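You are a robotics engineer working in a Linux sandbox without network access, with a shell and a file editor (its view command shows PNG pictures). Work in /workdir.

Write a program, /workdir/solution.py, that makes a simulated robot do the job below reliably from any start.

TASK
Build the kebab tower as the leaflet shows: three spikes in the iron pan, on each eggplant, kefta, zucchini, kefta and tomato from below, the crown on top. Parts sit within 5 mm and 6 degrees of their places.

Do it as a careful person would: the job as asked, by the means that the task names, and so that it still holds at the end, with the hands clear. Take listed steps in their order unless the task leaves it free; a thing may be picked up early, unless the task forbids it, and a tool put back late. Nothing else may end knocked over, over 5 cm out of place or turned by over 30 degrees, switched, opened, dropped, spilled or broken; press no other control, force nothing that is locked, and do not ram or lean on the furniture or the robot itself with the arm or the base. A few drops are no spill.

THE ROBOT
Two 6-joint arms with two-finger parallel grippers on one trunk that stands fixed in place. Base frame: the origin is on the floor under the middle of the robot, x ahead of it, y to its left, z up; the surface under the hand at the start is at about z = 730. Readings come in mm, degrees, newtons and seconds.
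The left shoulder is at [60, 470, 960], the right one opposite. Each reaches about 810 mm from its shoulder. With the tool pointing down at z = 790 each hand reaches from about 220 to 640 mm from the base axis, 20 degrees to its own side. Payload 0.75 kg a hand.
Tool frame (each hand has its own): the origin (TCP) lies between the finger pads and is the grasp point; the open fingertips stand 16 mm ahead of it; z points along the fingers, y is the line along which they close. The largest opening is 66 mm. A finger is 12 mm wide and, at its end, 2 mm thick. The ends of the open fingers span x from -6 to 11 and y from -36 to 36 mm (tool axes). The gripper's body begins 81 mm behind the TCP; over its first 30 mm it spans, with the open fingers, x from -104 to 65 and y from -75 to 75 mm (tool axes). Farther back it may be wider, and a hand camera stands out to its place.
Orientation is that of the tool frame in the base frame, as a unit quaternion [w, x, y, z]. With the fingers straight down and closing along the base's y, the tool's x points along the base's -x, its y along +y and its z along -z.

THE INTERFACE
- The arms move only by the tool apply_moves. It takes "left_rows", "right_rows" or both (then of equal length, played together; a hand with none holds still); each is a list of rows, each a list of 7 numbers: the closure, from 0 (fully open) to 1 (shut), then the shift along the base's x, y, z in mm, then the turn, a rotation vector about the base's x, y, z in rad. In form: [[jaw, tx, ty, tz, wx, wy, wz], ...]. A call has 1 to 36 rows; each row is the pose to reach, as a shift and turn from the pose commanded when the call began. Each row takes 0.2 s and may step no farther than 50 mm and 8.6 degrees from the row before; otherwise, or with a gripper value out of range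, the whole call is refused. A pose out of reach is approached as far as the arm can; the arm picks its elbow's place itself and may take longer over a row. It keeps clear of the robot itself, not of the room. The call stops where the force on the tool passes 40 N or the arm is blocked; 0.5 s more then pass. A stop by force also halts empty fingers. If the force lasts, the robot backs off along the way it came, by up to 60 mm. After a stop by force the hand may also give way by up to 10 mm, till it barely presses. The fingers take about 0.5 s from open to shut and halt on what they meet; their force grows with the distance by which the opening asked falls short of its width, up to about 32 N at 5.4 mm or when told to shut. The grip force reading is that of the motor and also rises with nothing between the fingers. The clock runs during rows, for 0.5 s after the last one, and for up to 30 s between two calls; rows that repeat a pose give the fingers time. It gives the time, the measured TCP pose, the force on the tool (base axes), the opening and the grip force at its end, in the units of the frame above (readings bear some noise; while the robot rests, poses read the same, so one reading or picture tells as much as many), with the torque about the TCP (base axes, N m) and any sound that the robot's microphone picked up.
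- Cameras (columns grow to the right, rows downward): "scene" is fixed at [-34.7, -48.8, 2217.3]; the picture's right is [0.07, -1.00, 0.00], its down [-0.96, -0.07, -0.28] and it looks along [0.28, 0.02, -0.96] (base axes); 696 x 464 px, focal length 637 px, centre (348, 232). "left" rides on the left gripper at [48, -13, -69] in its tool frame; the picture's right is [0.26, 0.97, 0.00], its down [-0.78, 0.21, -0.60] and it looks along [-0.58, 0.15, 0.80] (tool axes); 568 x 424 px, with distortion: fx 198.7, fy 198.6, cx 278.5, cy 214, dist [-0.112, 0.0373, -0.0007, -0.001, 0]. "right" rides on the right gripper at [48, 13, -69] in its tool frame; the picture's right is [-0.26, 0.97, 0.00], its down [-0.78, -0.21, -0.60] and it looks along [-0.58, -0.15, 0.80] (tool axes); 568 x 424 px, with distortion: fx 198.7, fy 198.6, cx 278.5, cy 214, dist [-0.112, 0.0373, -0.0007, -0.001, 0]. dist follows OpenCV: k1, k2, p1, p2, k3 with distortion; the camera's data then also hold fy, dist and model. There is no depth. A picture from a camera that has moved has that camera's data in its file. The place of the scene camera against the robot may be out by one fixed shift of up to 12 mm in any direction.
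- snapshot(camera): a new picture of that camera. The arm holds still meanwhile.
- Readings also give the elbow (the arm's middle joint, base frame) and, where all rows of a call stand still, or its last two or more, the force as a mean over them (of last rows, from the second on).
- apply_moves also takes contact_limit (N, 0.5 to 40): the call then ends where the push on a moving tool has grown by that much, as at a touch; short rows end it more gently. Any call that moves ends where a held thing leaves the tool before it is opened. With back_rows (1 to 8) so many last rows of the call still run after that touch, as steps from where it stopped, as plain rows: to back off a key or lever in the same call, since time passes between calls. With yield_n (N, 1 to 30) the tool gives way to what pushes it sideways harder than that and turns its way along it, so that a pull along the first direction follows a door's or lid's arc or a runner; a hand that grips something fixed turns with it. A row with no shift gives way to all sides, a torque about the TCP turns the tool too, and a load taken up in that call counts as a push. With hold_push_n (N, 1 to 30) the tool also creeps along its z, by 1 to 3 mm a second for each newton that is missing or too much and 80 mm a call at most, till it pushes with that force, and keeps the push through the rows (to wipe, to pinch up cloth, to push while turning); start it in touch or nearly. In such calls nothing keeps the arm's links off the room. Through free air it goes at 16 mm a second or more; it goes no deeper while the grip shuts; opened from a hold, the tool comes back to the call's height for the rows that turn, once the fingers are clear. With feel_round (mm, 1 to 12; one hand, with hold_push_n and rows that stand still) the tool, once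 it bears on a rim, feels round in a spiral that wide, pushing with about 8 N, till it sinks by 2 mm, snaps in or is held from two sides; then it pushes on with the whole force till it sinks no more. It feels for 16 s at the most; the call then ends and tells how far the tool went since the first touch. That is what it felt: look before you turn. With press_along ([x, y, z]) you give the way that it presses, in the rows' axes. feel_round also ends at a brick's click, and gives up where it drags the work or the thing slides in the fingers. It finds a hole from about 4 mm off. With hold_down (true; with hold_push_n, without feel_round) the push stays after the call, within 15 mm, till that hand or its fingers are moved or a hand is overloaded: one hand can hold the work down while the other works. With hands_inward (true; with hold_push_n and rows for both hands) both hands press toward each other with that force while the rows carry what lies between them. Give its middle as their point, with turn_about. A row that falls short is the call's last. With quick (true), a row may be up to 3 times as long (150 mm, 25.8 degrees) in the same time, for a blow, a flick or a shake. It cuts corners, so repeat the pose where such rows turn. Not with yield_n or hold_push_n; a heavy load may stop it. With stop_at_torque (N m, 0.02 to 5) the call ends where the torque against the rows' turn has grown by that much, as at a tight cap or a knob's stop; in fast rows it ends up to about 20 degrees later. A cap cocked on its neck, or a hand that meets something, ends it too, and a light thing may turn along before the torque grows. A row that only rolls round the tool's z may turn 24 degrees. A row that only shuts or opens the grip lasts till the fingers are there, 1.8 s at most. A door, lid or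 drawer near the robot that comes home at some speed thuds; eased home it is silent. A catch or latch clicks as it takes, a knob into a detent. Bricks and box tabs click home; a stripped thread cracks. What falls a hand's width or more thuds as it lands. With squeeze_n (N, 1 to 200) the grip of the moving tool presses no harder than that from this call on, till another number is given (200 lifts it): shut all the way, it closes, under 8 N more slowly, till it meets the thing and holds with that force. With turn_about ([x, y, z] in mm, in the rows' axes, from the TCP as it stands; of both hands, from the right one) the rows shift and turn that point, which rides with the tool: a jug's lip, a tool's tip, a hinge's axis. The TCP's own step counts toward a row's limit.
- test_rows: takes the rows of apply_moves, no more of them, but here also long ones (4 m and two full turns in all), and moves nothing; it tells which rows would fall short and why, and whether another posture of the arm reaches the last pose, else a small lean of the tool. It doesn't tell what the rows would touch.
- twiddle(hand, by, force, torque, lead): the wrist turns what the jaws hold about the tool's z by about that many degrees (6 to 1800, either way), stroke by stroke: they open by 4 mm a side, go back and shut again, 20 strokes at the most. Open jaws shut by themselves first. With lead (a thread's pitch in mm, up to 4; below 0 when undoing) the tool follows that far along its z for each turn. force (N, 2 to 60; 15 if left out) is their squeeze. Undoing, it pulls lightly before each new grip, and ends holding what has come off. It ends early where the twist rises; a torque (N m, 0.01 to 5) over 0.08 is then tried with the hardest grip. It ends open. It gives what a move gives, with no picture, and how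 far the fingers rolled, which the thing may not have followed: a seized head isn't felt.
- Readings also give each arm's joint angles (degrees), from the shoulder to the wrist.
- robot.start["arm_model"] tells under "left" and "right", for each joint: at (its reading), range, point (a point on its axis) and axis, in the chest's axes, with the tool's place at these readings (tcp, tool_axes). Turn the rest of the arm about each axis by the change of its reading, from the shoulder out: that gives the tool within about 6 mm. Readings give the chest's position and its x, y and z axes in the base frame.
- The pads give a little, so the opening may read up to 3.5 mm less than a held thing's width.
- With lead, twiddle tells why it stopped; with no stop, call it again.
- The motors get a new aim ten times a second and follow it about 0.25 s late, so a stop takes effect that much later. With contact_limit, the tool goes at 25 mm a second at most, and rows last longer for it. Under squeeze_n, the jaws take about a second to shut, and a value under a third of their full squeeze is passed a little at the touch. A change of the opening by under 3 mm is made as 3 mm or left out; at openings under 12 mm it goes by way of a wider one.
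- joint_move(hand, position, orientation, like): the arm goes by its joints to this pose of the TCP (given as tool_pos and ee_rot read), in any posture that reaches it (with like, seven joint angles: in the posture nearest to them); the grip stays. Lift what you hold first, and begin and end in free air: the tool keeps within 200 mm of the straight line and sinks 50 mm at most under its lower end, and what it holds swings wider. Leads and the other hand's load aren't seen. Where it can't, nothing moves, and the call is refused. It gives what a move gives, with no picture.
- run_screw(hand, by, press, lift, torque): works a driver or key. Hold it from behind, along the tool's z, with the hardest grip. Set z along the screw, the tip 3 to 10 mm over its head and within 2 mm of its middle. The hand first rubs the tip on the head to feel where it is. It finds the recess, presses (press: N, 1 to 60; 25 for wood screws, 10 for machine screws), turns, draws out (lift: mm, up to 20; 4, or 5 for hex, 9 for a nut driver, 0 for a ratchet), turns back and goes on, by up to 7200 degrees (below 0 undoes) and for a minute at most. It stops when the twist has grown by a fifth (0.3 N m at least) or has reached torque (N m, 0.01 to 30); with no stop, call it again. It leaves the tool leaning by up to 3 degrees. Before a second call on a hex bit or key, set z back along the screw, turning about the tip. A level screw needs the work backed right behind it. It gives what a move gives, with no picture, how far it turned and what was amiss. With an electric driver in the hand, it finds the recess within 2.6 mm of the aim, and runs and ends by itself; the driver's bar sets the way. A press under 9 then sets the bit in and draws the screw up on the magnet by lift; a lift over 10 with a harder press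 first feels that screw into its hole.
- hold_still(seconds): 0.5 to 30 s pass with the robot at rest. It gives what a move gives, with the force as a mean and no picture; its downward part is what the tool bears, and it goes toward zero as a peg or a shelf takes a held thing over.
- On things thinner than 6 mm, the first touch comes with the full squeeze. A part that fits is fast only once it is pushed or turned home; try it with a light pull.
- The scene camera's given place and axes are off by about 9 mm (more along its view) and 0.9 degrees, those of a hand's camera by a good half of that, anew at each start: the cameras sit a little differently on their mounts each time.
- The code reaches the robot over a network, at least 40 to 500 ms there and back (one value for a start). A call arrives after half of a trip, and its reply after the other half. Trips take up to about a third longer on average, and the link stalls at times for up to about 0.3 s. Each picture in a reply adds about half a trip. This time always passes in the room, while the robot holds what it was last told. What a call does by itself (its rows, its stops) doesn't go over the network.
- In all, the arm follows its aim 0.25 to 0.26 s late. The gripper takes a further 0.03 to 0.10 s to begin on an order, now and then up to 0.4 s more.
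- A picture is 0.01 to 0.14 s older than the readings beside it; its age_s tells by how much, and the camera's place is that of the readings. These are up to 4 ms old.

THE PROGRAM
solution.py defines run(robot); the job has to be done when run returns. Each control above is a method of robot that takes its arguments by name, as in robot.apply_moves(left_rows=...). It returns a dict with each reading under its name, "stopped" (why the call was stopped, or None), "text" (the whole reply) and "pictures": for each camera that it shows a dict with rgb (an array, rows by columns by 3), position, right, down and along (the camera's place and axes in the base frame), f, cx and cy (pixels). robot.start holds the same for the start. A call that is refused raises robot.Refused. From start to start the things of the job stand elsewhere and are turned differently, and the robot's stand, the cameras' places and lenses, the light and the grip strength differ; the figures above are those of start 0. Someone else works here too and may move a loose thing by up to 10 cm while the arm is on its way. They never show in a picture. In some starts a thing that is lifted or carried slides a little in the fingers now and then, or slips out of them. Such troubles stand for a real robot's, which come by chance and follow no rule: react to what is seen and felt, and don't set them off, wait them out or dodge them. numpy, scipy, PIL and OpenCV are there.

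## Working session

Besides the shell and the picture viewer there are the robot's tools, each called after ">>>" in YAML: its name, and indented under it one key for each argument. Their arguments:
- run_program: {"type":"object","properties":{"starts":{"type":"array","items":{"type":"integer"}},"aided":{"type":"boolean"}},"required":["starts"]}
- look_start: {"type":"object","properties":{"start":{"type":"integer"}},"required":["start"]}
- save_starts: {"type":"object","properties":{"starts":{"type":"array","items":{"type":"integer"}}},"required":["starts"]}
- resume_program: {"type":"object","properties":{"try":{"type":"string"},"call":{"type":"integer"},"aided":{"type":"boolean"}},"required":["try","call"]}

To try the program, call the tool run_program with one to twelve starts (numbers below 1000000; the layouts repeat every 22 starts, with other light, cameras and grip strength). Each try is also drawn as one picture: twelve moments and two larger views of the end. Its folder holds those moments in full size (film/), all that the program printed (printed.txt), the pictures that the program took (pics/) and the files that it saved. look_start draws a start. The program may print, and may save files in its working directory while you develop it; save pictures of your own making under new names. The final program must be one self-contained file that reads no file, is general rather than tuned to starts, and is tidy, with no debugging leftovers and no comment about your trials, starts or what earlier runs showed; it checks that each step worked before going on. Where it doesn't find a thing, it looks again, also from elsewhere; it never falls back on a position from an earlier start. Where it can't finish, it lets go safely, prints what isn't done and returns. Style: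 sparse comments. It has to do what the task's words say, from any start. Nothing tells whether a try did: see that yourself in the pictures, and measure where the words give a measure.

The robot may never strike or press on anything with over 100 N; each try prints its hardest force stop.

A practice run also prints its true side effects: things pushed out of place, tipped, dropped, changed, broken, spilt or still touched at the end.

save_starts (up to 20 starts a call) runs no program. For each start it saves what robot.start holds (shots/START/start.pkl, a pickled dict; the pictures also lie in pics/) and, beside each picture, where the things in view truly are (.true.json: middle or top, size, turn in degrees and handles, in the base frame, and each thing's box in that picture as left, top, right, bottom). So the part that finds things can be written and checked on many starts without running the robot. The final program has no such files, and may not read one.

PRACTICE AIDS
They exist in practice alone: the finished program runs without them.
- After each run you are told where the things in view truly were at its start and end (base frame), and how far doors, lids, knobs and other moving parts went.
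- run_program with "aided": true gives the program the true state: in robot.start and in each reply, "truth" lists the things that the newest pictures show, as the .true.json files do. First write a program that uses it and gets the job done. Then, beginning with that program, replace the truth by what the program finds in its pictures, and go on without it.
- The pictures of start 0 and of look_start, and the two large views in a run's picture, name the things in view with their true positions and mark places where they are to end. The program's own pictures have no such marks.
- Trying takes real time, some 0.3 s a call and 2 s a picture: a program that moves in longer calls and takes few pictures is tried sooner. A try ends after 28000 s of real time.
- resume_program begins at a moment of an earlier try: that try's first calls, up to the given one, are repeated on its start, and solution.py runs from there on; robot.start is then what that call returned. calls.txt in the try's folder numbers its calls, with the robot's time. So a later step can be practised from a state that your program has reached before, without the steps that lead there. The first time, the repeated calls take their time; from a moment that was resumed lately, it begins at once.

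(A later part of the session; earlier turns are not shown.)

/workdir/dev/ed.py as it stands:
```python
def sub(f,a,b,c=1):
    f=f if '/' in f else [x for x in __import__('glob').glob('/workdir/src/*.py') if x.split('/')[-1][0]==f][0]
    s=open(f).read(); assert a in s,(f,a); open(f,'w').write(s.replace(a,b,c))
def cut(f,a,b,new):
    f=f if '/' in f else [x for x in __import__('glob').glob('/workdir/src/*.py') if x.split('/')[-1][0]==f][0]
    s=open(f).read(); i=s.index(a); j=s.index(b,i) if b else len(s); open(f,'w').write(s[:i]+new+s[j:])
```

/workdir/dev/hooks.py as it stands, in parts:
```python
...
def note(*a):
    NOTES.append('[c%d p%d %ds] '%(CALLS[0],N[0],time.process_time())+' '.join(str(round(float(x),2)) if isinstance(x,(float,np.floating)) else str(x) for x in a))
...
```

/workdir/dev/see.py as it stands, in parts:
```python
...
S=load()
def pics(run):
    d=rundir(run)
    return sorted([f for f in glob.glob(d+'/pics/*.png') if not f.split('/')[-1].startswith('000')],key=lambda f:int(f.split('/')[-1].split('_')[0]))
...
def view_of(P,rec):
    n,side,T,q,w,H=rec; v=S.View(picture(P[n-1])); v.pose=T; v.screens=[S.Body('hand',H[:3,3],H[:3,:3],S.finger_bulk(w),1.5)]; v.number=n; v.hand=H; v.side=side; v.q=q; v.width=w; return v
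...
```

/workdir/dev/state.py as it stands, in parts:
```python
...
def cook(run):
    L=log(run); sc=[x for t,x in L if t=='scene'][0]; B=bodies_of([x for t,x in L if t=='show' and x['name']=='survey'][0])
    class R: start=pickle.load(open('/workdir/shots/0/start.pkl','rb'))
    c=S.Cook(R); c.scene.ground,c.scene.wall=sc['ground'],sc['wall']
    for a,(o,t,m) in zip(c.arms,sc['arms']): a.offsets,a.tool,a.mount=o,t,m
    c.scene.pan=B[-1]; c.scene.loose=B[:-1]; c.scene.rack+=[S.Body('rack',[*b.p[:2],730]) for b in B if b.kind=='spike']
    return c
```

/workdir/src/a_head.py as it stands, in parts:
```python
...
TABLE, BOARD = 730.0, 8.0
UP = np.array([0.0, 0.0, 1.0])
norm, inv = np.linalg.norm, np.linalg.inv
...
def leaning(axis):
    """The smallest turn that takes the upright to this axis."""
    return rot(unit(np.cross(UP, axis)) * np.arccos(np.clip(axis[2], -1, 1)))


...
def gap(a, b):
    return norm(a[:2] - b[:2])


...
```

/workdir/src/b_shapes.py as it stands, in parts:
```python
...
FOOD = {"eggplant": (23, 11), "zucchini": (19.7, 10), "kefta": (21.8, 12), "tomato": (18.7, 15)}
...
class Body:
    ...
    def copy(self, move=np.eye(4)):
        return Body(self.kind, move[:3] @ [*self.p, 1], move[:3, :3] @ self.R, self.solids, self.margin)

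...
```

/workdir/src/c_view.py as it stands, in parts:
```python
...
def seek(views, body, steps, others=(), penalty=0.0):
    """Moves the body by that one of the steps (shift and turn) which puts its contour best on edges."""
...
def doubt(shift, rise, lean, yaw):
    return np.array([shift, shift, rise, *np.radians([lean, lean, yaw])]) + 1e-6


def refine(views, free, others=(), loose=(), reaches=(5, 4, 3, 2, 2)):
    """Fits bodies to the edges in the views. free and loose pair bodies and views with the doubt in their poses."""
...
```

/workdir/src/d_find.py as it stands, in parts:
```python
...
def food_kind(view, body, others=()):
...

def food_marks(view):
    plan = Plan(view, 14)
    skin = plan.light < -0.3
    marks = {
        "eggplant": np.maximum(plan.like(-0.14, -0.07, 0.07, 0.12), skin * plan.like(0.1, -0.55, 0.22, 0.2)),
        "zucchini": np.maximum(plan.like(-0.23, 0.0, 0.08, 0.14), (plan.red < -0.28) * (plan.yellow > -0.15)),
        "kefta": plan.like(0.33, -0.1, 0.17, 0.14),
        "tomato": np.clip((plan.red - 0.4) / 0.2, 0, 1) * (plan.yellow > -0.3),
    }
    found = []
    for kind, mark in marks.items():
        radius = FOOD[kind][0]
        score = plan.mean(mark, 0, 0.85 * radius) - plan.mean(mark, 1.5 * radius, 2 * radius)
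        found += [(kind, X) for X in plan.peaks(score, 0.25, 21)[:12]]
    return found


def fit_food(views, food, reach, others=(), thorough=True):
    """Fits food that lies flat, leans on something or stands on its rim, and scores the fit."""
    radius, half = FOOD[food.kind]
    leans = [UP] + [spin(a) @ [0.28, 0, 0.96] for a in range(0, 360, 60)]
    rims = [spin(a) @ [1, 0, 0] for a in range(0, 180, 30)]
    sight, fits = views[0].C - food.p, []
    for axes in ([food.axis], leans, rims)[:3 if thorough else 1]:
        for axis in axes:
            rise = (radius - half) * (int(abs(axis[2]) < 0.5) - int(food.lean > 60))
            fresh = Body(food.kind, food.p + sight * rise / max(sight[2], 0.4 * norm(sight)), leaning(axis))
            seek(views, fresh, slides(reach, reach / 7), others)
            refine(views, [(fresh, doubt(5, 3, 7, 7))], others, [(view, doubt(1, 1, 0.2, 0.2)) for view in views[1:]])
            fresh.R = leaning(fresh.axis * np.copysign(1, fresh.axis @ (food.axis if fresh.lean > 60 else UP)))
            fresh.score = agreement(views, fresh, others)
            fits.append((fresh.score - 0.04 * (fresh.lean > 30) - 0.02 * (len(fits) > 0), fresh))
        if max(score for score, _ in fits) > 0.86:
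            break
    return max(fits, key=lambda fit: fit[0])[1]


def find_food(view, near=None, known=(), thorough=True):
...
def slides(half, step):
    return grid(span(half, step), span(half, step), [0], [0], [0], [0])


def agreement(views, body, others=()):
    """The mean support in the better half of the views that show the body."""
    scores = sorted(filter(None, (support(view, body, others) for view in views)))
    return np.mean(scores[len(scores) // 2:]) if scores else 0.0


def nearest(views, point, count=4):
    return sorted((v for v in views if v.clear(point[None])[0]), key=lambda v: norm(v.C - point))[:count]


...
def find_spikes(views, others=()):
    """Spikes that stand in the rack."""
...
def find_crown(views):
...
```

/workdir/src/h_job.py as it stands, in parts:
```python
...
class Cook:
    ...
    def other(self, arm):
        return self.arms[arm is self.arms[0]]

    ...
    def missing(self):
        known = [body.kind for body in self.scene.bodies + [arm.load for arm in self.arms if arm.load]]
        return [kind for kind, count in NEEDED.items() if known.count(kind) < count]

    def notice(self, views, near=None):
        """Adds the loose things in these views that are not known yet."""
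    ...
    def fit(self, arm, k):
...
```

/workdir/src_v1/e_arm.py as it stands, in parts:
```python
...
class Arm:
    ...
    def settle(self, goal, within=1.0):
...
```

```bash
cd /workdir && cat src/h_job.py
```

```text
# ---------------------------------------------------------------- the job

OUTLOOKS = np.array([(340, 450, 950, 10, -14), (420, 370, 950, 30, 5), (340, 270, 950, -25, -14), (310, 80, 950, 5, -8),
                     (400, 80, 960, 30, 35), (430, 170, 960, -30, 35), (520, 420, 960, -30, 25)])
SQUEEZE, LIFT, SLIDE = {"spike": 25, "crown": 25}, {"spike": 90}, {"spike": 50}
CROWN_DEPTH, GAP, ENTRY = 12.0, 7.0, 9.0
RELAY_COST, ATTEMPTS = 80, 7


class Stuck(Trouble):
    """What is known of the table allows no next step."""


def cheapest(cost):
    return np.unravel_index(cost.argmin(), cost.shape)


class Cook:
    def __init__(self, robot):
        self.arms, self.scene = [Arm(robot, side) for side in SHOULDERS], Scene()
        self.dice = np.random.default_rng(0)

    def other(self, arm):
        return self.arms[arm is self.arms[0]]

    # ---- moving

    def travel(self, arm, goal):
        other = self.other(arm)
        beside = balls(other, other.q, other.width, other.load)
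        clash = self.scene.clearance(arm, arm.solve(raised(goal, np.array([0, -40]))), WIDEST, self.scene.bodies, beside=beside)[0] < 10
        if not other.load and (clash or not self.scene.route(arm, goal, beside)):
            self.drive(other, rest_pose(other))
        self.drive(arm, goal)

    def drive(self, arm, goal):
        other = self.other(arm)
        route = self.scene.route(arm, goal, balls(other, other.q, other.width, other.load))
        if not route:
            raise Stuck(f"there is no free way for the {arm.side} arm")
        legs = [arm.sweep(a, b) for a, b in zip(route, route[1:]) if norm(a - b) > 1e-4]
        if not arm.synced:
            arm.sync()
        if legs:
            arm.play(np.vstack(legs))

    def rest(self):
        for arm in self.arms:
            self.travel(arm, rest_pose(arm))

    # ---- knowing what lies where

    def tour(self, spread=0):
        """Views of the whole table from the empty hands."""
        views = []
        self.rest()
        for arm in self.arms:
            if not arm.load:
                arm.set_jaws(WIDEST)
                for place in OUTLOOKS + spread * self.dice.uniform(-1, 1, OUTLOOKS.shape) * [30, 40, 0, 25, 6]:
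                    if strain(arm.solve(outlook(arm, *place))) < NEVER:
                        self.travel(arm, outlook(arm, *place))
                        views.append(arm.look())
                self.travel(arm, rest_pose(arm))
        return views

    def survey(self):
        scene, views = self.scene, self.tour()
        for arm in self.arms:
            fit_mount(arm, [view for view in views if view.arm is arm])
        calibrate(self.arms, views)
        self.locate_pan(views)
        scene.ground, scene.wall = find_fixtures(views, scene.pan)
        self.notice(views)
        trace("scene", ground=scene.ground, wall=scene.wall, arms=[(a.offsets, a.tool, a.mount) for a in self.arms])  # dev
        show("survey", views, scene.bodies)  # dev
        if self.missing():
            self.notice(self.tour(1))

    def locate_pan(self, views):
        """Finds the pan, and with it what has been built on it."""
        scene = self.scene
        if scene.tower and agreement(nearest(views, scene.pan.at(60 * UP)), scene.pan, scene.tower) > 0.5:
            return
        pan = find_pan(views, 0.5 if scene.tower else 0.6)
        if pan is None:
            raise Stuck("the pan is not to be seen")
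        seeing = nearest(views, pan.at(60 * UP), 6)
        if scene.tower:
            def moved(yaw):
                return pose(np.r_[pan.p[:2], scene.pan.p[2]], spin(yaw) @ scene.pan.R) @ inv(scene.pan.pose)

            def merit(yaw):
                tower = [body.copy(moved(yaw)) for body in scene.tower]
                return sum(agreement(seeing[:3], body, tower) for body in tower) - abs(yaw) / 400

            shift = moved(max(range(-60, 61, 2), key=merit))
            for body in [*scene.tower, scene.pan]:
                body.pose = shift @ body.pose
        else:
            scene.pan = turn_pan(seeing, pan)
            refine(seeing, [(scene.pan, doubt(2, 1, 0, 2))])
        note("found pan", scene.pan.p, bearing(scene.pan.R[:, 0]))  # dev

    def missing(self):
        known = [body.kind for body in self.scene.bodies + [arm.load for arm in self.arms if arm.load]]
        return [kind for kind, count in NEEDED.items() if known.count(kind) < count]

    def notice(self, views, near=None):
        """Adds the loose things in these views that are not known yet."""
        scene, found = self.scene, []
        for view in views:
            view.screens = view.screens + scene.tower
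        for view, food in sorted(((v, f) for v in views for f in find_food(v, near, scene.loose, len(views) == 1)), key=lambda pair: norm(pair[0].C - pair[1].p)):
            if all(gap(food.p, body.p) > 30 for body in scene.loose + found) and norm(food.p - view.C) < 480:
                food = fit_food(nearest(views, food.p, 3) or [view], food, 4, scene.loose)
                found += [food] * int(food.score > 0.62 and all(gap(food.p, body.p) > 30 for body in scene.loose + found))
        scene.loose += found
        if len(views) > 1 and set(FOOD) & set(self.missing()):
            for view in views:
                extra = [food for food in find_food(view, near, scene.loose) if food.score > 0.72 and food.kind in self.missing()]
                scene.loose += extra
                found += extra
        if "spike" in self.missing():
            found += [spike for spike in find_spikes(views) if all(gap(spike.p, body.p) > 30 for body in scene.bodies)]
        if "crown" in self.missing():
            found += filter(None, [find_crown(views)])
        scene.loose += [body for body in found if body.kind not in FOOD]
        scene.rack += [Body("rack", [*body.p[:2], TABLE]) for body in found if body.kind == "spike"]
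        for body in found:  # dev
            note("found", body.kind, body.p, "lean", body.lean, "score", body.score)  # dev

    def look_again(self):
        views = self.tour(1)
        self.scene.loose = []
        self.locate_pan(views)
        self.notice(views)
        show("survey", views, self.scene.bodies)  # dev
        return views

    def confirm(self, view, body, reach):
        """Measures a loose thing anew. False if it is not where it was."""
        others, fresh = [other for other in self.scene.bodies + self.scene.rack if other is not body], body.copy()
        if len(outline(view, body, others)[0]) < 20:
            return False
        if body.kind in FOOD:
            fresh = fit_food([view], body, reach, others)
        else:
            seek([view], fresh, slides(reach, reach / 8), others)
            refine([view], [(fresh, doubt(3, 1, 0.6, 3 * (body.kind == "crown")))], others)
        score = support(view, fresh, others)
        note("  confirm", body.kind, fresh.p - body.p, "lean", fresh.lean, "score", score)  # dev
        show("confirm", [view], [fresh])  # dev
        if score < 0.58 or body.kind in FOOD and food_kind(view, fresh, others) not in (None, body.kind) and score < 0.8:
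            return False
        body.pose = fresh.pose
        return True

    def find_again(self, arm, part, reach):
        view = arm.look()
        if self.confirm(view, part, reach):
            return view
        self.scene.loose.remove(part)
        self.notice([view])
        raise Trouble(f"the {part.kind} is not where it was")

    # ---- taking and laying down

    def fetch(self, kind, sockets):
        """Takes a part of this kind in a hand that can bring it to the first of the sockets."""
        scene, seats = self.scene, [self.seat(kind, k) for k in sockets]
        parts = [body for body in scene.loose if body.kind == kind]
        if not parts:
            raise Stuck(f"no {kind} is to be seen")
        for part in parts:
            if kind in FOOD and part.lean > 60:
                sides = [Body(kind, part.p, leaning(way * part.axis)) for way in (1, -1)]
                part.R = min(sides, key=lambda side: scene.rate_jobs(self.arms, [side], seats[:1], [part]).min()).R
        cost = scene.rate_jobs(self.arms, parts, seats)
        least = cost.min((0, 3, 4))
        chosen, served = linear_sum_assignment(np.minimum(least, RELAY_COST + 0.01 * np.minimum(least, 1000)))
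        best = chosen[served == 0][0] if 0 in served else 0
        if least[best, 0] >= NEVER:
            best = least[:, 0].argmin()
        note("FETCH", kind, sockets[0], parts[best].p, "costs", least.T.ravel())  # dev
        if least[best, 0] >= NEVER:
            self.pass_on(parts, seats[0])
            return self.fetch(kind, sockets)
        arm, *turn = cheapest(cost[:, best, 0])
        self.pick(self.arms[arm], parts[best], TURNS[tuple(turn)])
        return self.arms[arm]

    def pass_on(self, parts, seat=None, future=None):
        """Lays a part where a hand can take it that reaches the seat, or that has room beside the future tower."""
        scene, kind = self.scene, parts[0].kind
        spots = scene.spots(kind, np.array([380, 0, 0]), 10) if kind != "spike" else []
        if spots:
            if seat:
                onward = scene.rate_jobs(self.arms, spots, [seat]).min((0, 2, 3, 4))
            else:
                onward = np.array([min(future.rate_pick(arm, spot).min() for arm in self.arms) for spot in spots])
            cost = scene.rate_jobs(self.arms, parts, spots) + onward[:, None, None]
        if not spots or cost.min() >= NEVER:
            raise Stuck(f"no hand can bring the {kind} to its place")
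        arm, part, spot, *turn = cheapest(cost)
        note("RELAY", arm, parts[part].p, spots[spot].p, cost.min())  # dev
        self.pick(self.arms[arm], parts[part], TURNS[tuple(turn)])
        self.lay_down(self.arms[arm], spots[spot])

    def pick(self, arm, part, turn):
        scene, width, hover = self.scene, GRIP_WIDTH[part.kind], HOVER.get(part.kind, 50)
        note("  pick", arm.side, "heading", bearing((part.R @ turn)[:, 2]), "tilt", np.degrees(np.arccos(-turn[2, 2])), "rise", scene.grasps(part, turn)[1])  # dev
        scene.tried.append((part.p, part.R @ turn))
        arm.set_jaws(WIDEST)
        self.travel(arm, raised(scene.grasps(part, turn)[0], hover))
        view = self.find_again(arm, part, 10)
        for other in scene.loose:
            if other is not part and gap(other.p, part.p) < 100:
                self.confirm(view, other, 6)
        self.notice([view], part.p)
        goal = scene.grasps(part, turn)[0]
        if scene.rate(arm, goal[None], width + 14, [part], margin=-3)[0] >= NEVER:
            raise Trouble(f"there is no room for this grip on the {part.kind}")
        arm.set_jaws(width + 14)
        arm.glide(raised(goal, 0.7 * hover), raised(goal, 10))
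        self.find_again(arm, part, 4)
        for within, higher in ((2.5, 0), (3.5, 1.5), (4.5, 4.5)):
            goal = raised(scene.grasps(part, turn)[0], higher)
            arm.poise(goal)
            if norm(goal[:3, 3] - arm.pose[:3, 3]) < within:
                break
        else:
            raise Trouble(f"the hand does not get down to the {part.kind}")
        arm.grip(0, SQUEEZE.get(part.kind, 5))
        note("  gripped", arm.width, "of", width, "miss", (inv(goal) @ arm.pose)[:3, 3], arm.reply[arm.side + "_grip_force"])  # dev
        if not arm.grips(part.kind):
            arm.grip(width + 14)
            arm.glide(raised(arm.pose, hover))
            raise Trouble(f"the {part.kind} was not gripped")
        scene.loose.remove(part)
        arm.load, arm.hold, arm.origin = part, inv(arm.pose) @ part.pose, Seat(part.kind, part.p, part.R, 40, ground=True)
        arm.hold[1, 3] -= (arm.hold @ [0, 0, GRIP_HEIGHT.get(part.kind, 0), 1])[1]
        level = part.p[2] + LIFT.get(part.kind, 45)
        for _ in range(3):
            if level - part.p[2] > 12:
                arm.glide(raised(arm.pose, level - part.p[2]), pace=8)
                self.follow_load(arm, arm.look())

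    def follow_load(self, arm, view):
        """Finds the load anew between the fingers, where it may have slid."""
        load, axes, pad, fits = arm.load, arm.pose[:3, :3], arm.pose[:3] @ [*PAD, 1], []
        if not arm.grips(load.kind):
            raise Trouble(f"the {load.kind} has left the hand")
        down = -load.axis if load.kind == "spike" else -UP
        for drop, reach in [(0, 2), *((drop, 6) for drop in range(0, SLIDE.get(load.kind, 0) + 15, 9)), (0, 12)]:
            fresh, moves = load.copy(pose(drop * down)), grid(span(reach, reach / 4), span(reach, reach / 4), np.radians(span(2 * reach, reach / 2)))
            turns, lever = moves[:, 2:] * axes[:, 1], fresh.p - pad
            seek([view], fresh, np.c_[moves[:, :2] @ axes.T[::2] + rot(turns) @ lever - lever, turns], penalty=0.01)
            if load.kind != "spike" or reach > 2:
                refine([view], [(fresh, doubt(2, 2, 3, 2 * (load.kind == "crown")))])
            fits.append((support(view, fresh) - reach / 100 - (fresh.distance(pad) > 8), fresh))
            if fits[0][0] > (0.8 if load.kind == "spike" else 0.72):
                break
        score, fresh = max(fits, key=lambda fit: fit[0])
        note("  in hand", len(fits), (inv(arm.pose) @ fresh.pose)[:3, 3], (fresh.p - load.p) @ axes, "lean", fresh.lean, "score", score, "width", arm.width)  # dev
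        show("in hand", [view], [fresh])  # dev
        if score < 0.42:
            raise Stuck(f"the {load.kind} is not to be made out in the hand")
        load.pose, arm.hold = fresh.pose, inv(arm.pose) @ fresh.pose

    def approach(self, arm, seat):
        """Brings the load over a seat. Returns the height at which it can be let go."""
        turns = about(2, np.radians(np.arange(0, 360, 360 / symmetry(seat.kind))))
        T = pose(seat.p, seat.R @ turns) @ inv(arm.hold)
        cost, height = self.scene.rate_fit(arm, T, seat)
        best = cost.argmin()
        note("  approach", "cost", cost[best], "height", height[best], "heading", bearing(T[best][:3, 2]), np.degrees(arm.solve(T[best])))  # dev
        if cost[best] >= NEVER:
            raise Stuck(f"the {seat.kind} can't reach its place as it is held")
        self.travel(arm, raised(T[best], seat.above + 8 + SLIDE.get(seat.kind, 0)))
        return height[best]

    def aim(self, arm, seat, height):
        """The hand's pose that puts its load on the seat's axis, so high above it."""
        load = arm.load
        R = rot(np.cross(load.axis, seat.axis)) @ load.R
        if load.kind == "crown":
            R = spin(wrap(bearing(seat.R[:, 0]) - bearing(R[:, 0]), 120)) @ R
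        return pose(seat.at(height * UP), R) @ inv(arm.hold)

    def lay_down(self, arm, spot):
        part = arm.load
        self.approach(arm, spot)
        self.follow_load(arm, arm.look())
        arm.glide(self.aim(arm, spot, 16))
        arm.poise(self.aim(arm, spot, 1))
        arm.grip(GRIP_WIDTH[part.kind] + 12)
        arm.load = None
        part.R = spin(bearing(part.R[:, 0]) * (part.kind == "crown"))
        self.scene.loose.append(part)
        arm.glide(raised(arm.pose, 50))
        self.find_again(arm, part, 8)

    # ---- fitting a part to the tower

    def seat(self, kind, k):
        stacks = self.scene.stacks
        if kind == "spike":
            return Seat(kind, self.scene.pan.at(CORNERS[k] + SOCKET_FLOOR * UP), np.eye(3), SOCKET - SOCKET_FLOOR + GAP)
        if kind == "crown":
            tips = np.array([stack[0].at(SPIKE * UP) for stack in stacks[:3]])
            yaw = np.angle(((tips - tips.mean(0)) @ [1, 1j, 0]) @ (CORNERS @ [1, -1j, 0]), deg=True)
            return Seat(kind, tips.mean(0) - CROWN_DEPTH * UP, spin(yaw), CROWN_DEPTH + GAP)
        spike, half = stacks[k][0], FOOD[kind][1]
        level = COLLAR + sum(2 * FOOD[food.kind][1] for food in stacks[k][1:]) + half
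        return Seat(kind, spike.at(level * UP), spike.R, SPIKE - level + half + GAP, SPIKE - level - half - 6)

    def measure(self, arm, k):
        """Sees the load and what it goes on from two sides. Returns its seat and how far its lower end is from there."""
        scene, load, own, side = self.scene, arm.load, arm.look(), self.other(arm).look()
        side.screens += own.screens
        self.follow_load(arm, own)
        if load.kind == "spike":
            bases = [(scene.pan, doubt(3, 1, 0.3, 1.5))]
        else:
            bases = [(stack[0], doubt(2, 1, 1, 0)) for stack in (scene.stacks[:3] if load.kind == "crown" else [scene.stacks[k]])]
        others, twin = scene.bodies + [load], load.copy()
        seek([side], twin, np.c_[grid(span(7, 1), span(7, 1), [0]) @ side.R.T, np.zeros((225, 3))], scene.bodies, 0.005)
        side.C = side.C + load.p - twin.p
        before = [base.pose for base, _ in bases]
        for base, _ in bases:
            if sum(len(outline(view, base, others)[0]) for view in (own, side)) > 12:
                seek([own, side], base, slides(6, 0.5), others, 0.008)
        refine([own, side], [(load, doubt(1, 1, 2, 2 * (load.kind == "crown"))), *bases], others, [(side, doubt(2, 2, 0.3, 0.3))], (3, 2, 2, 2))
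        arm.hold = inv(arm.pose) @ load.pose
        scores = np.array([[support(view, body, others) for view in (own, side)] for body in [load] + [base for base, _ in bases]])
        note("  measure", "side shift", load.p - twin.p, "base moved", *[b.p - c[:3, 3] for (b, _), c in zip(bases, before)], "lean", load.lean, bases[0][0].lean, "scores", scores.ravel())  # dev
        show("measure", [own, side], [load] + [b for b, _ in bases])  # dev
        for (base, _), was in zip(bases, before):
            for food in next((stack[1:] for stack in scene.stacks if base in stack), []):
                food.pose = base.pose @ inv(was) @ food.pose
        if 0 < scores[1:].max() < 0.45 or scores[0, 1] < 0.4:
            raise Stuck(f"the place for the {load.kind} is not to be made out")
        seat, bottom = self.seat(load.kind, k), BULK[load.kind][0][1]
        miss = (load.at(bottom * UP) - seat.at(bottom * UP)) @ seat.R
        note("  miss", miss, "above", seat.above, "force", arm.reply[arm.side + "_force"])  # dev
        return seat, miss

    def watch(self, arm, k, lowest):
        """Sets the other hand where its camera sees the fit from the side."""
        scene, helper, seat = self.scene, self.other(arm), self.seat(arm.load.kind, k)
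        path = arm.solve(raised(self.aim(arm, seat, 0), np.linspace(seat.above + 10, lowest, 3)))
        point = seat.at((seat.above + (15 if seat.kind == "spike" else -10)) * UP)
        helper.set_jaws(WIDEST)
        self.travel(helper, scene.lookout(helper, point, arm, path, scene.stacks[k] + [scene.pan]))

    def enter(self, arm, k):
        """Lines the load up and lowers it till it has caught. Returns its seat."""
        seat, miss = self.measure(arm, k)
        for _ in range(6):
            if norm(miss[:2]) < 2.5 and -5 < miss[2] - seat.above < 12 and norm(arm.load.axis - seat.axis) < 0.06:
                arm.poise(self.aim(arm, seat, seat.above - 2), self.aim(arm, seat, seat.above - GAP - ENTRY))
                seat, miss = self.measure(arm, k)
                if norm(miss[:2]) < 4 and miss[2] < seat.above - GAP - 4.5 and norm(arm.load.axis - seat.axis) < 0.12:
                    return seat
                note("  NOT ENTERED")  # dev
                arm.glide(raised(arm.pose, GAP + ENTRY + 5))
            arm.poise(self.aim(arm, seat, seat.above))
            seat, miss = self.measure(arm, k)
        raise Stuck(f"the {arm.load.kind} does not go in")

    def fit(self, arm, k):
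        load = arm.load
        lowest = self.approach(arm, self.seat(load.kind, k))
        self.watch(arm, k, lowest)
        clear = arm.pose[2, 3] + {"spike": 45, "crown": 25}.get(load.kind, 5)
        try:
            arm.glide(self.aim(arm, self.enter(arm, k), lowest), pace=9)
            arm.grip(GRIP_WIDTH[load.kind] + 10)
            arm.load = None
        finally:
            self.check_grip(arm)
            arm.glide(raised(arm.pose, max(clear - arm.pose[2, 3], 0)))
        own, side = arm.look(), self.other(arm).look()
        side.screens += own.screens
        if not self.seated([own, side], load.kind, k):
            raise Stuck(f"the {load.kind} is not seen in its place")

    def seated(self, views, kind, k):
        """Whether a part is seen in its seat. If so, it now counts to the tower."""
        scene, seat = self.scene, self.seat(kind, k)
        part = Body(kind, seat.p, seat.R)
        seek(views, part, grid(span(3, 1), span(3, 1), span(5, 1), [0], [0], [0]), scene.bodies, 0.01)
        refine(views, [(part, doubt(2, 3, 2, 2 * (kind == "crown")))], scene.bodies, [(view, doubt(1, 1, 0.2, 0.2)) for view in views[1:]], (3, 2, 2))
        scores = np.array([support(view, part, scene.bodies) for view in views])
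        note("  PLACED", kind, part.p - seat.p, part.lean, scores, [food_kind(v, part, scene.bodies) for v in views])  # dev
        show("placed", views, [part] + scene.stacks[k])  # dev
        coloured = kind not in FOOD or any(food_kind(view, part, scene.bodies) == kind for view in views)
        if scores.max() < (0.62 if coloured else 0.85) or gap(part.p, seat.p) > 6 or abs(part.p[2] - seat.p[2]) > 8 or part.lean > 7:
            return False
        part.pose = pose(np.r_[part.p[:2], seat.p[2]], part.R) if kind == "spike" else seat.pose
        scene.stacks[k].append(part)
        return True

    # ---- the whole

    def check_grip(self, arm):
        """Forgets a load that has slipped out."""
        if arm.load:
            arm.grip(0, SQUEEZE.get(arm.load.kind, 5))
            if not arm.grips(arm.load.kind):
                note("LOST", arm.load.kind, arm.load.p)  # dev
                arm.grip(GRIP_WIDTH[arm.load.kind] + 10)
                arm.load = None
                arm.glide(raised(arm.pose, 40))

    def set_aside(self, arm):
        """Lays the load on a free spot near by."""
        for spot in self.scene.spots(arm.load.kind, (SHOULDERS[arm.side] + [800, 0, 0]) * [0.45, 0.35, 1], 8):
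            with suppress(Stuck):
                return self.lay_down(arm, spot)

    def recover(self, kind, k, stuck):
        """Takes stock after a mishap. True if the part turns out to be in its seat."""
        for arm in self.arms:
            self.check_grip(arm)
            if stuck and arm.load and arm.load.kind != "spike":
                self.set_aside(arm)
        if stuck or kind in self.missing():
            views = self.look_again()
            for view in views:
                view.screens = view.screens[:1]
            return kind in self.missing() and self.seated(nearest(views, self.seat(kind, k).p, 3) or views, kind, k)

    def add(self, kind, sockets):
        """Fits one part to the first of the sockets, trying anew after a mishap."""
        last = None
        for _ in range(ATTEMPTS):
            try:
                if last and self.recover(kind, sockets[0], isinstance(last, Stuck)):
                    return
                holder = next((arm for arm in self.arms if arm.load), None)
                return self.fit(holder or self.fetch(kind, sockets), sockets[0])
            except Trouble as trouble:
                print(f"Trying again: {trouble}.")
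                note("TROUBLE", trouble)  # dev
                last = trouble
                self.stucks = getattr(self, "stucks", 0) + isinstance(last, Stuck)  # dev
                if self.stucks > 3: break  # dev
        raise Trouble(f"the {kind} could not be fitted")

    def clear_site(self):
        """Moves the parts that no hand could take once the tower stands in the way."""
        scene, future = self.scene, copy(self.scene)
        future.loose, future.stacks = [], [[Body("skewer", scene.pan.at(corner))] for corner in CORNERS]
        for part in list(scene.loose):
            if part.kind in FOOD and min(future.rate_pick(arm, part).min() for arm in self.arms) > 25:
                try:
                    self.pass_on([part], future=future)
                except Trouble as trouble:
                    note("TROUBLE", trouble)  # dev
                    for arm in self.arms:
                        self.check_grip(arm)

    def build(self):
        self.survey()
        self.clear_site()
        order = list(np.argsort(-norm(self.scene.pan.at(CORNERS) - SHOULDERS["right"], axis=1)))
        for kind in ["spike", *LAYERS]:
            for done in range(3):
                self.add(kind, order[done:])
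        self.add("crown", [3])
        self.rest()


def run(robot):
    from dev.hooks import Counted; robot = Counted(robot)  # dev
    try:
        Cook(robot).build()
    except Trouble as trouble:
        print("Not done:", trouble)
    finally:  # dev
        finish()  # dev
```

```bash
cd /workdir && ls; ls dev; cat dev/build.py dev/hooks.py dev/ed.py dev/state.py dev/mock.py dev/t28.py dev/see.py; ls tries 2>/dev/null | tail -20
```

```text
dev
pics
runs
shots
solution.py
src
src_v1
start0
v
__pycache__
build.py
cal.pkl
cam.py
col.py
crowns.pkl
e30.py
e31.py
ed.py
fit.pkl
hooks.py
kin.py
lib0.py
mock.py
mont.py
plays.py
pnp.pkl
pnp.py
ref.pkl
see.py
shapefit.py
slides.py
state.py
stats.py
t1.py
t10.py
t11.py
t12.py
t13.py
t14.py
t15.py
t16.py
t17.py
t18.py
t19.py
t2.py
t20.py
t21.py
t22.py
t23.py
t24.py
t25.py
t26.py
t27.py
t28.py
t3.py
t4.py
t5.py
t6.py
t7.py
t8.py
t9.py
util.py
why.py
x1.py
x2.py
x3.py
zoom.py
import glob,sys,re
final='--final' in sys.argv; extra=[a for a in sys.argv[1:] if a.endswith('.py')]
parts=[open(f).read().rstrip('\n') for f in sorted(glob.glob('/workdir/src/*.py'))+extra]
s='\n\n\n'.join(parts)+'\n'
if final: s=''.join(l for l in s.splitlines(True) if not l.rstrip().endswith('# dev'))
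else: s=s.replace('from dev.hooks import','import sys; sys.path.insert(0,"/workdir"); from dev.hooks import')
open('/workdir/solution.py','w').write(s); compile(s,'solution.py','exec'); print(len(s.splitlines()),'lines')
import pickle, time, numpy as np
np.set_printoptions(precision=2,suppress=True,linewidth=220)
LOG=[]; NOTES=[]; N=[0]; CALLS=[0]
def note(*a):
    NOTES.append('[c%d p%d %ds] '%(CALLS[0],N[0],time.process_time())+' '.join(str(round(float(x),2)) if isinstance(x,(float,np.floating)) else str(x) for x in a))
def trace(tag,**k): LOG.append((tag,dict(k,call=CALLS[0])))
def count(): N[0]+=1; return N[0]
def show(tag,views,bodies):
    trace('show',name=tag,views=[(v.number,v.arm.side,v.pose,v.q,v.width,v.arm.place(v.q)) for v in views],bodies=[(b.kind,b.pose) for b in bodies])
def finish():
    open('notes.txt','w').write('\n'.join(NOTES)+'\n'); pickle.dump(LOG,open('log.pkl','wb'))
class Counted:
    def __init__(s,r): s.r=r; s.start=r.start; s.Refused=r.Refused
    def __getattr__(s,k):
        f=getattr(s.r,k)
        def g(**a):
            r=f(**a); CALLS[0]+=1
            t=r.get('text','')
            if any(w in t.lower() for w in('click','thud','sound','heard','crack')): note('SOUND',[l for l in t.splitlines() if any(w in l.lower() for w in('click','thud','sound','heard','crack'))])
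            return r
        return g
def sub(f,a,b,c=1):
    f=f if '/' in f else [x for x in __import__('glob').glob('/workdir/src/*.py') if x.split('/')[-1][0]==f][0]
    s=open(f).read(); assert a in s,(f,a); open(f,'w').write(s.replace(a,b,c))
def cut(f,a,b,new):
    f=f if '/' in f else [x for x in __import__('glob').glob('/workdir/src/*.py') if x.split('/')[-1][0]==f][0]
    s=open(f).read(); i=s.index(a); j=s.index(b,i) if b else len(s); open(f,'w').write(s[:i]+new+s[j:])
from see import *
import dev.hooks as H
def cook(run):
    L=log(run); sc=[x for t,x in L if t=='scene'][0]; B=bodies_of([x for t,x in L if t=='show' and x['name']=='survey'][0])
    class R: start=pickle.load(open('/workdir/shots/0/start.pkl','rb'))
    c=S.Cook(R); c.scene.ground,c.scene.wall=sc['ground'],sc['wall']
    for a,(o,t,m) in zip(c.arms,sc['arms']): a.offsets,a.tool,a.mount=o,t,m
    c.scene.pan=B[-1]; c.scene.loose=B[:-1]; c.scene.rack+=[S.Body('rack',[*b.p[:2],730]) for b in B if b.kind=='spike']
    return c
# planner dry run on true layouts with an ideal arm and no vision
from util import *
import dev.hooks as H, traceback
S=load(); KN={'egg':'eggplant','zuc':'zucchini','kef':'kefta','sma':'tomato','ste':'spike'}
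class Fake:
    Refused=KeyError
    def __init__(s,st):
        s.start=st; s.T={}; s.w={'left':66,'right':66}; s.rows=0; s.hold={}
        for h in s.w:
            w,x,y,z=st[h+'_ee_rot']; s.T[h]=S.pose(st[h+'_tool_pos'],S.Rotation.from_quat([x,y,z,w]).as_matrix())
    def reply(s):
        r={'stopped':None,'text':''}
        for h,T in s.T.items():
            x,y,z,w=S.Rotation.from_matrix(T[:3,:3]).as_quat(); r.update({h+'_ee_rot':[w,x,y,z],h+'_tool_pos':T[:3,3],h+'_grip_width':s.w[h],h+'_joint angles':[0]*7,h+'_force':0,h+'_grip_force':0})
        return r
    def apply_moves(s,**k):
        for h in s.w:
            if h+'_rows' in k:
                R=np.array(k[h+'_rows']); assert len(R)<=36; s.rows+=len(R)
                d=np.diff(np.vstack([np.zeros(7),R]),axis=0); assert S.norm(d[:,1:4],axis=1).max()<46,('step',d)
                M=S.rot(np.vstack([np.zeros(3),R[:,4:]])); a=np.degrees(S.norm(S.turn_of(M[1:]@M[:-1].transpose(0,2,1)),axis=1)).max(); assert a<8,a
                s.T[h]=S.pose(s.T[h][:3,3]+R[-1,1:4],M[-1]@s.T[h][:3,:3]); s.w[h]=66*(1-R[-1,0]) if R[-1,0]<1 else s.next
        return s.reply()
    def joint_move(s,**k): return s.reply()
S.Arm.give=lambda s,q:(q*0,q*0)
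class C(S.Cook):
    def confirm(s,v,b,r): s.arms[0].robot.next=S.GRIP_WIDTH[b.kind]-1; return True
    def follow_load(s,a,v): pass
    def notice(s,*a): pass
    def look_again(s): raise KeyError([n for n in H.NOTES if 'TROUBLE' in n])
    def seated(s,v,kind,k): t=s.seat(kind,k); s.scene.stacks[k].append(S.Body(kind,t.p,t.R)); return True
    def measure(s,a,k):
        seat=s.seat(a.load.kind,k); return seat,(a.load.p-seat.p)@seat.R
class V: screens=[]
S.Arm.look=lambda s:V(); S.refine=lambda *a,**k:0; S.support=lambda *a:0; S.show=lambda *a:0
for s in map(int,sys.argv[1:]):
    H.NOTES.clear(); r=Fake(pickle.load(open(f'/workdir/shots/{s}/start.pkl','rb'))); c=C(r); sc=c.scene; t0=time.time()
    for t in truth(s):
        p=np.array(t['centre'],float); k=KN.get(t['name'][:3])
        if t['name'][:3]=='iro': sc.pan=S.Body('pan',[*p[:2],730],S.spin(t['yaw']-30))
        elif k=='spike' and t['size'][2]==172: sc.loose.append(S.Body(k,[*p[:2],734])); sc.rack.append(S.Body('rack',[*p[:2],730]))
        elif k in S.FOOD: sc.loose.append(S.Body(k,[*p[:2],730+S.FOOD[k][1]]))
    sp=[b for b in sc.loose if b.kind=='spike']
    if len(sp)==2: sc.loose.append(S.Body('spike',sp[1].p+(sp[1].p-sp[0].p)*(1 if S.gap(sp[0].p,sp[1].p)<70 else -.5)))
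    sc.loose.append(S.Body('crown',[650,-450,730],S.spin(17*s)))
    rng=np.random.default_rng(s)
    for k,n in (('eggplant',3),('zucchini',3),('tomato',3),('kefta',6)):
        while sum(b.kind==k for b in sc.loose)<n:
            p=np.array([rng.uniform(280,640),rng.uniform(100,420),730+S.FOOD[k][1]])
            if all(b.distance(p)>50 for b in sc.bodies): sc.loose.append(S.Body(k,p))
    c.survey=lambda:[c.travel(a,S.rest_pose(a)) for a in c.arms]
    try: S.print=lambda *a:0; c.build(); res='ok'
    except S.Trouble as e: res=str(e)
    except KeyError as e: res=str(e); pickle.dump(([(b.kind,b.pose) for b in sc.loose],),open(f'/tmp/mock{s}.pkl','wb'))
    except Exception: res=traceback.format_exc()
    hs=[int(float(n.split('height ')[1].split()[0])) for n in H.NOTES if 'approach' in n]
    print(s,res,'relays',sum('RELAY' in n for n in H.NOTES),'rows',r.rows,'t',int(time.time()-t0),hs,flush=True)
    open(f'/tmp/mock{s}.txt','w').write('\n'.join(H.NOTES))
from state import *
ims=[]
for run in sys.argv[1:]:
  P=pics(run); c=cook(run)
  for n,x in enumerate([x for t,x in log(run) if t=='show' and x['name']=='survey']):
    V=[view_of(P,r) for r in x['views']]; B=[b for b in bodies_of(x)]; pan=[b for b in B if b.kind=='pan'][0]
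    g,w=S.find_fixtures(V,pan) if n==0 else (g,w); t0=time.time()
    s=S.find_fallen_spike(V,(g<750)&(w>4),B); print(run,n,H.NOTES[-1][12:],round(time.time()-t0,1))
    if s: print('   ',s.at([0,0,86]),s.axis,s.score); ims+=[draw(S,v,[s],2,.7,crop=(s.at([0,0,86]),75),text=f'p{v.number}') for v in S.nearest(V,s.at([0,0,86]),4)]
if ims: sheet(ims[:16],'a',4)
# usage: see.py RUN name[,name] first count [half] [scale] [cols] ; or RUN p12,p13 (picture numbers)
from util import *
from PIL import Image
S=load()
def pics(run):
    d=rundir(run)
    return sorted([f for f in glob.glob(d+'/pics/*.png') if not f.split('/')[-1].startswith('000')],key=lambda f:int(f.split('/')[-1].split('_')[0]))
def picture(f):
    j=json.load(open(f[:-4]+'.json')); j=j.get('camera',j) if isinstance(j.get('camera',None),dict) else j
    j['rgb']=np.array(Image.open(f).convert('RGB')); return j
def view_of(P,rec):
    n,side,T,q,w,H=rec; v=S.View(picture(P[n-1])); v.pose=T; v.screens=[S.Body('hand',H[:3,3],H[:3,:3],S.finger_bulk(w),1.5)]; v.number=n; v.hand=H; v.side=side; v.q=q; v.width=w; return v
def bodies_of(x): return [S.Body(k,T[:3,3],T[:3,:3]) for k,T in x['bodies']]
if __name__=='__main__':
    run,names=sys.argv[1],sys.argv[2].split(','); P=pics(run); L=[x for t,x in log(run) if t=='show']
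    if names[0][0]=='p' and names[0][1:].isdigit():
        want=[int(n[1:]) for n in names]; L=[x for x in L if any(r[0] in want for r in x['views'])]; a=sys.argv[3:]
    else: want=None; L=[x for x in L if x['name'] in names][int(sys.argv[3]):][:int(sys.argv[4])]; a=sys.argv[5:]
    half=int(a[0]) if a else 0; sc=float(a[1]) if len(a)>1 else 1; ims=[]; seen={}
    for x in L:
        B=bodies_of(x)
        for r in x['views']:
            if want and r[0] not in want: continue
            v=view_of(P,r); c=B[0].p+(0 if B[0].kind!='spike' else B[0].axis*20)
            seen[r[0]]=draw(S,v,B,sc,.6,crop=(c,half) if half else None,text=f"p{r[0]} {r[1]} {x['name']}")
    for n in want or []:
        if n not in seen: seen[n]=draw(S,S.View(picture(P[n-1])),[],sc,.6,text=f'p{n}')
    sheet([seen[k] for k in sorted(seen)],'a',int(a[2]) if len(a)>2 else 3)
```

```bash
cd /workdir && cat dev/t26.py dev/t25.py dev/t24.py dev/util.py dev/slides.py; ls runs | tail -20; ls runs/*015*13* | head
```

```text
from state import *
res=[]
for run in sorted(d.split('/')[-1] for p in sys.argv[1:] for d in glob.glob(f'/workdir/runs/{p}*')):
    P=pics(run); tower={}
    for t,x in log(run):
        if t!='show' or x['name']!='placed' or len(x['views'])!=2: continue
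        B=bodies_of(x); V=[view_of(P,r) for r in x['views']]; V[1].screens+=V[0].screens
        if B[0].kind not in S.FOOD: continue
        spike=B[1]; key=min([k for k in tower if S.gap(np.array(k),spike.p)<30] or [tuple(spike.p)]); n=len(B)-2
        rest=sum([v for k,v in tower.items() if k!=key],[])
        def seat(n): 
            z=S.COLLAR+sum(2*S.FOOD[k][1] for k in S.LAYERS[:n])+S.FOOD[S.LAYERS[n]][1]; return S.Body(S.LAYERS[n],spike.at([0,0,z]),spike.R)
        if S.LAYERS[n]!=B[0].kind: continue
        for truth,m,others in ((1,n,B[1:]+rest),(0,n+1,B[1:]+[seat(n)]+rest)):
            if m>4: continue
            part=seat(m); s0=part.copy()
            col0=[S.food_kind(v,part,others)==part.kind for v in V]
            W=[S.copy(v) for v in V]
            S.seek(W,part,S.grid(S.span(3,1),S.span(3,1),S.span(5,1),[0],[0],[0]),others,0.01)
            S.refine(W,[(part,S.doubt(2,3,2,0))],others,[(W[1],S.doubt(1,1,.2,.2))],(3,2,2))
            sc=[S.support(v,part,others) for v in W]
            res.append((run,x['views'][0][0],truth,part.kind,sum(col0),sum(S.food_kind(v,part,others)==part.kind for v in W),max(sc),min(sc),part.p[2]-s0.p[2]))
        tower[key]=B[1:]+[seat(n)]
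pickle.dump(res,open('/tmp/res26_%s.pkl'%sys.argv[1],'wb'))
from state import *
S.show=lambda *a:0
for run in sys.argv[1:]:
    c=cook(run); P=pics(run); L=log(run); prev=None; out=[]
    sh=[x for t,x in L if t=='show']
    for a,x in zip(sh,sh[1:]):
        if x['name']=='in hand' and a['name']=='confirm' and x['bodies'][0][0]=='spike':
            v=view_of(P,x['views'][0]); arm=c.arms[v.side=='right']; arm.q=v.q; arm.width=v.width
            b=bodies_of(a)[0]; b.p=b.p+[0,0,45]
            h=np.linalg.inv(arm.pose)@b.pose; h[1,3]-=(h@[0,0,115,1])[1]; b.pose=arm.pose@h
            arm.load,arm.hold=b,h; H.NOTES.clear(); t0=time.time()
            try: c.follow_load(arm,v)
            except S.Trouble as e: print(e)
            print(run,v.number,H.NOTES[-1][12:],round(time.time()-t0,1))
from state import *
import cv2
ims=[]
for run in sys.argv[1:]:
    c=cook(run); sc=c.scene; P=pics(run); x=[x for t,x in log(run) if t=='show' and x['name']=='survey'][0]
    V=[view_of(P,r) for r in x['views']]; tot=0; w=0
    for v in V:
        p=S.Plan(v,8); ww=(p.seen*np.minimum(1,(300/S.norm(p.X-v.C,axis=-1))**8))[...,None]
        tot=tot+ww*S.sample(v.rgb.astype(np.float32),v.project(p.X)); w=w+ww
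    im=np.ascontiguousarray((tot/(w+1e-9)).astype(np.uint8))
    for m,col in (((sc.ground>731),(255,0,0)),(sc.wall==0,(255,255,0))):
        cv2.drawContours(im,cv2.findContours(m.astype(np.uint8),cv2.RETR_LIST,cv2.CHAIN_APPROX_NONE)[0],-1,col,1)
    ims.append(im[::-1,::-1])
Image.fromarray(np.vstack([np.hstack(ims[i:i+2]) for i in range(0,len(ims),2)])).save('/workdir/v/a.png')
import sys,glob,pickle,json,time
sys.path.insert(0,'/workdir/dev'); sys.path.insert(0,'/workdir')
import numpy as np, cv2
np.set_printoptions(precision=2,suppress=True,linewidth=200)
def load(upto='z'):
    import types
    m=types.ModuleType('S')
    for f in sorted(glob.glob('/workdir/src/*.py')):
        if f.split('/')[-1][0]<=upto: exec(compile(open(f).read(),f,'exec'),m.__dict__)
    return m
def draw(S,view,bodies,scale=2,gamma=0.7,crop=None,flip=True,text=None,screens=False):
    im=cv2.resize(view.rgb[...,::-1].copy(),None,fx=scale,fy=scale,interpolation=cv2.INTER_CUBIC)
    im=(255*(im/255.)**gamma).astype(np.uint8)
    cols={'eggplant':(255,0,255),'zucchini':(0,255,0),'kefta':(255,255,0),'tomato':(0,255,255)}
    for b in list(bodies)+(list(view.screens) if screens else []):
        sc=view.screens
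        if b in sc: view.screens=[]
        X,n,w=S.outline(view,b,bodies if b not in sc else ()); view.screens=sc
        for u in (view.project(X)+.5)*scale-.5: cv2.circle(im,(int(u[0]*8),int(u[1]*8)),5 if scale<3 else 8,cols.get(b.kind,(0,0,255)),-1,cv2.LINE_AA,3)
    if crop is not None:
        c,h=crop; u=view.project(np.array(c,float))*scale; h=int(h*scale); u=np.clip(u,-h,3000).astype(int)
        im=cv2.copyMakeBorder(im,2*h,3000,2*h,3000,0)[u[1]+h:u[1]+3*h,u[0]+h:u[0]+3*h]
    if flip and view.size[0]==568: im=im[::-1,::-1]
    im=im.copy()
    if text: cv2.putText(im,text,(4,14),0,0.45,(0,255,255),1)
    return im
def sheet(ims,out,cols):
    H=max(i.shape[0] for i in ims); W=max(i.shape[1] for i in ims)
    ims=[cv2.copyMakeBorder(i,0,H-i.shape[0],0,W-i.shape[1],0) for i in ims]
    while len(ims)%cols: ims.append(np.zeros_like(ims[0]))
    cv2.imwrite(f'/workdir/v/{out}.png',np.vstack([np.hstack(ims[i:i+cols]) for i in range(0,len(ims),cols)]))
def rundir(run): return sorted(glob.glob(f'/workdir/runs/{run}') or glob.glob(f'/workdir/runs/{run}*'))[0]
def log(run): return pickle.load(open(rundir(run)+'/log.pkl','rb'))
def truth(s):
    T={}
    for c in ['scene','left','right']:
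        for th in json.load(open(f'/workdir/shots/{s%22}/pics/000_{c}.true.json'))['things']: T[(th['name'],tuple(th['centre']))]=th
    return list(T.values())
def ticked(rgb,box,scale=4,gamma=0.6,step=20):
    x0,y0,x1,y1=box; im=rgb[::-1,::-1,::-1][y0:y1,x0:x1]; im=(255*(im/255.)**gamma).astype(np.uint8)
    im=cv2.resize(im,None,fx=scale,fy=scale,interpolation=cv2.INTER_CUBIC)
    for x in range(-(-x0//step)*step,x1,step):
        for y in range(-(-y0//step)*step,y1,step): cv2.circle(im,(int((x-x0+.5)*scale),int((y-y0+.5)*scale)),1,(0,0,255),-1)
        cv2.putText(im,str(x),(int((x-x0+.5)*scale)-12,10),0,.4,(0,255,255),1)
    for y in range(-(-y0//step)*step,y1,step): cv2.putText(im,str(y),(0,int((y-y0+.5)*scale)+4),0,.4,(0,255,255),1)
    return im
# in-hand shifts: stage (1 = after lift, 2 = after carry, 3.. = at the seat)
import sys,re,glob,numpy as np
for pre in sys.argv[1:]:
  for f in sorted(glob.glob(f'/workdir/runs/{pre}*/notes.txt')):
    out=[]; kind=None; n=0; k=0
    for l in open(f):
        if 'FETCH' in l: kind=l.split('FETCH ')[1].split()[0]; n+=1
        if 'RELAY' in l: kind='relay'
        if 'gripped' in l: k=0
        if '  in hand' in l and 'score' in l:
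            k+=1; m=re.findall(r'\[([^\]]*)\]',l); d=np.array(m[2].split(),float); sc=float(l.split('score ')[1].split()[0]); lean=float(l.split('lean ')[1].split()[0])
            if np.linalg.norm(d)>(2 if k==1 else 1.5) or sc<0.62: out.append(f'{kind[:3]}#{n}.{k} {m[0].split()[1]} {d.round(1)} L{lean:.0f} s{sc}')
    print(f.split('/')[-2],'; '.join(out))
012_start7
013_start0
013_start6
013_start7
014_start10
014_start11
014_start12
014_start13
014_start14
014_start15
014_start8
014_start9
015_start10
015_start11
015_start13
015_start15
015_start16
015_start17
015_start18
015_start19
calls.txt
film
film.png
log.pkl
notes.txt
pics
printed.txt
solution.py
```

```bash
cd /workdir && cp -r src /tmp/src_015 && cat > /tmp/e1.py <<'EOF'
import sys; sys.path.insert(0,'/workdir/dev')
from ed import *
# fit_food on copies of the views
sub('d','''            seek(views, fresh, slides(reach, reach / 7), others)
            refine(views, [(fresh, doubt(5, 3, 7, 7))], others, [(view, doubt(1, 1, 0.2, 0.2)) for view in views[1:]])
            fresh.R = leaning(fresh.axis * np.copysign(1, fresh.axis @ (food.axis if fresh.lean > 60 else UP)))
            fresh.score = agreement(views, fresh, others)
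''','''            seek(views, fresh, slides(reach, reach / 7), others)
            fresh.score = settle(views, fresh, doubt(5, 3, 7, 7), others)
            fresh.R = leaning(fresh.axis * np.copysign(1, fresh.axis @ (food.axis if fresh.lean > 60 else UP)))
''')
sub('d','''def nearest(views''','''def settle(views, body, freedom, others=(), reaches=(5, 4, 3, 2, 2)):
    """Fits a body to views that need not quite agree, and scores the fit."""
    views = [copy(view) for view in views]
    refine(views, [(body, freedom)], others, [(view, doubt(1, 1, 0.2, 0.2)) for view in views[1:]], reaches)
    return agreement(views, body, others)


def nearest(views''')
cut('h','    def notice(self','    def look_again','''    def notice(self, views, near=None):
        """Adds the loose things in these views that are not known yet."""
        def unknown(body):
            return all(gap(body.p, other.p) > 30 for other in scene.loose)

        scene, views = self.scene, [copy(view) for view in views]
        count = len(scene.loose)  # dev
        for view in views:
            view.screens = view.screens + [Body(part.kind, part.p, part.R, margin=4) for part in scene.tower]
        for thorough in (False, True)[len(views) == 1:]:
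            sightings = [(norm(food.p - view.C), view, food) for view in views for food in find_food(view, near, scene.loose, thorough)]
            for distance, view, food in sorted(sightings, key=lambda sighting: sighting[0]):
                if distance < 480 and unknown(food):
                    seeing = nearest(views, food.p, 3) or [view]
                    food = fit_food(seeing, food, 4, scene.loose)
                    if food.score > 0.62 and unknown(food) and looks_right(seeing, food, scene.loose):
                        scene.loose.append(food)
            if not set(FOOD) & set(self.missing()):
                break
        if "spike" in self.missing():
            spikes = [spike for spike in find_spikes(views) if unknown(spike) and gap(spike.p, scene.pan.p) > 100]
            scene.loose += spikes
            scene.rack += [Body("rack", [*spike.p[:2], TABLE]) for spike in spikes]
        if "crown" in self.missing():
            scene.loose += filter(None, [find_crown(views)])
        for body in scene.loose[count:]:  # dev
            note("found", body.kind, body.p, "lean", body.lean, "score", body.score)  # dev

''')
sub('d','''def food_marks(view):''','''def looks_right(views, food, others=()):
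    """Whether the colour is this food's in at least half of the views that tell."""
    kinds = list(filter(None, (food_kind(view, food, others) for view in views)))
    return 2 * kinds.count(food.kind) >= max(len(kinds), 1)


def food_marks(view):''')
EOF
python3 /tmp/e1.py && cat > dev/t29.py <<'EOF'
# offline check of notice and find_fixtures on logged surveys
from state import *
import collections
ims=[]
for run in sorted(d.split('/')[-1] for p in sys.argv[1:] for d in glob.glob(f'/workdir/runs/{p}*')):
    P=pics(run); x=[x for t,x in log(run) if t=='show' and x['name']=='survey'][0]
    try: c=cook(run)
    except Exception as e: print(run,e); continue
    V=[view_of(P,r) for r in x['views']]; old=c.scene.loose; c.scene.loose=[]; c.scene.rack=[]; t0=time.time()
    c.notice(V); new=c.scene.loose
    d=[min([S.norm(b.p-o.p) for o in old if o.kind==b.kind] or [999]) for b in new]
    print(run,len(old),len(new),'missing',c.missing(),'extra',[(b.kind,b.p.round(),round(b.score,2)) for b,e in zip(new,d) if e>15],'lost',[(o.kind,o.p.round()) for o in old if min(S.norm(b.p-o.p) for b in new)>15],
          'minscore %.2f maxd %.1f maxlean %d t %d'%(min(b.score for b in new),max(e for e in d if e<=15),max(b.lean for b in new),time.time()-t0),flush=True)
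EOF
(python3 dev/t29.py 014 > /tmp/o1.txt 2>&1 &) ; python3 dev/t29.py 015 013; sleep 5; cat /tmp/o1.txt
```

```text
Traceback (most recent call last):
  File "/workdir/dev/t29.py", line 6, in <module>
    P=pics(run); x=[x for t,x in log(run) if t=='show' and x['name']=='survey'][0]
                   ~~~~~~~~~~~~~~~~~~~~~~~~~~~~~~~~~~~~~~~~~~~~~~~~~~~~~~~~~~~~^^^
IndexError: list index out of range
```

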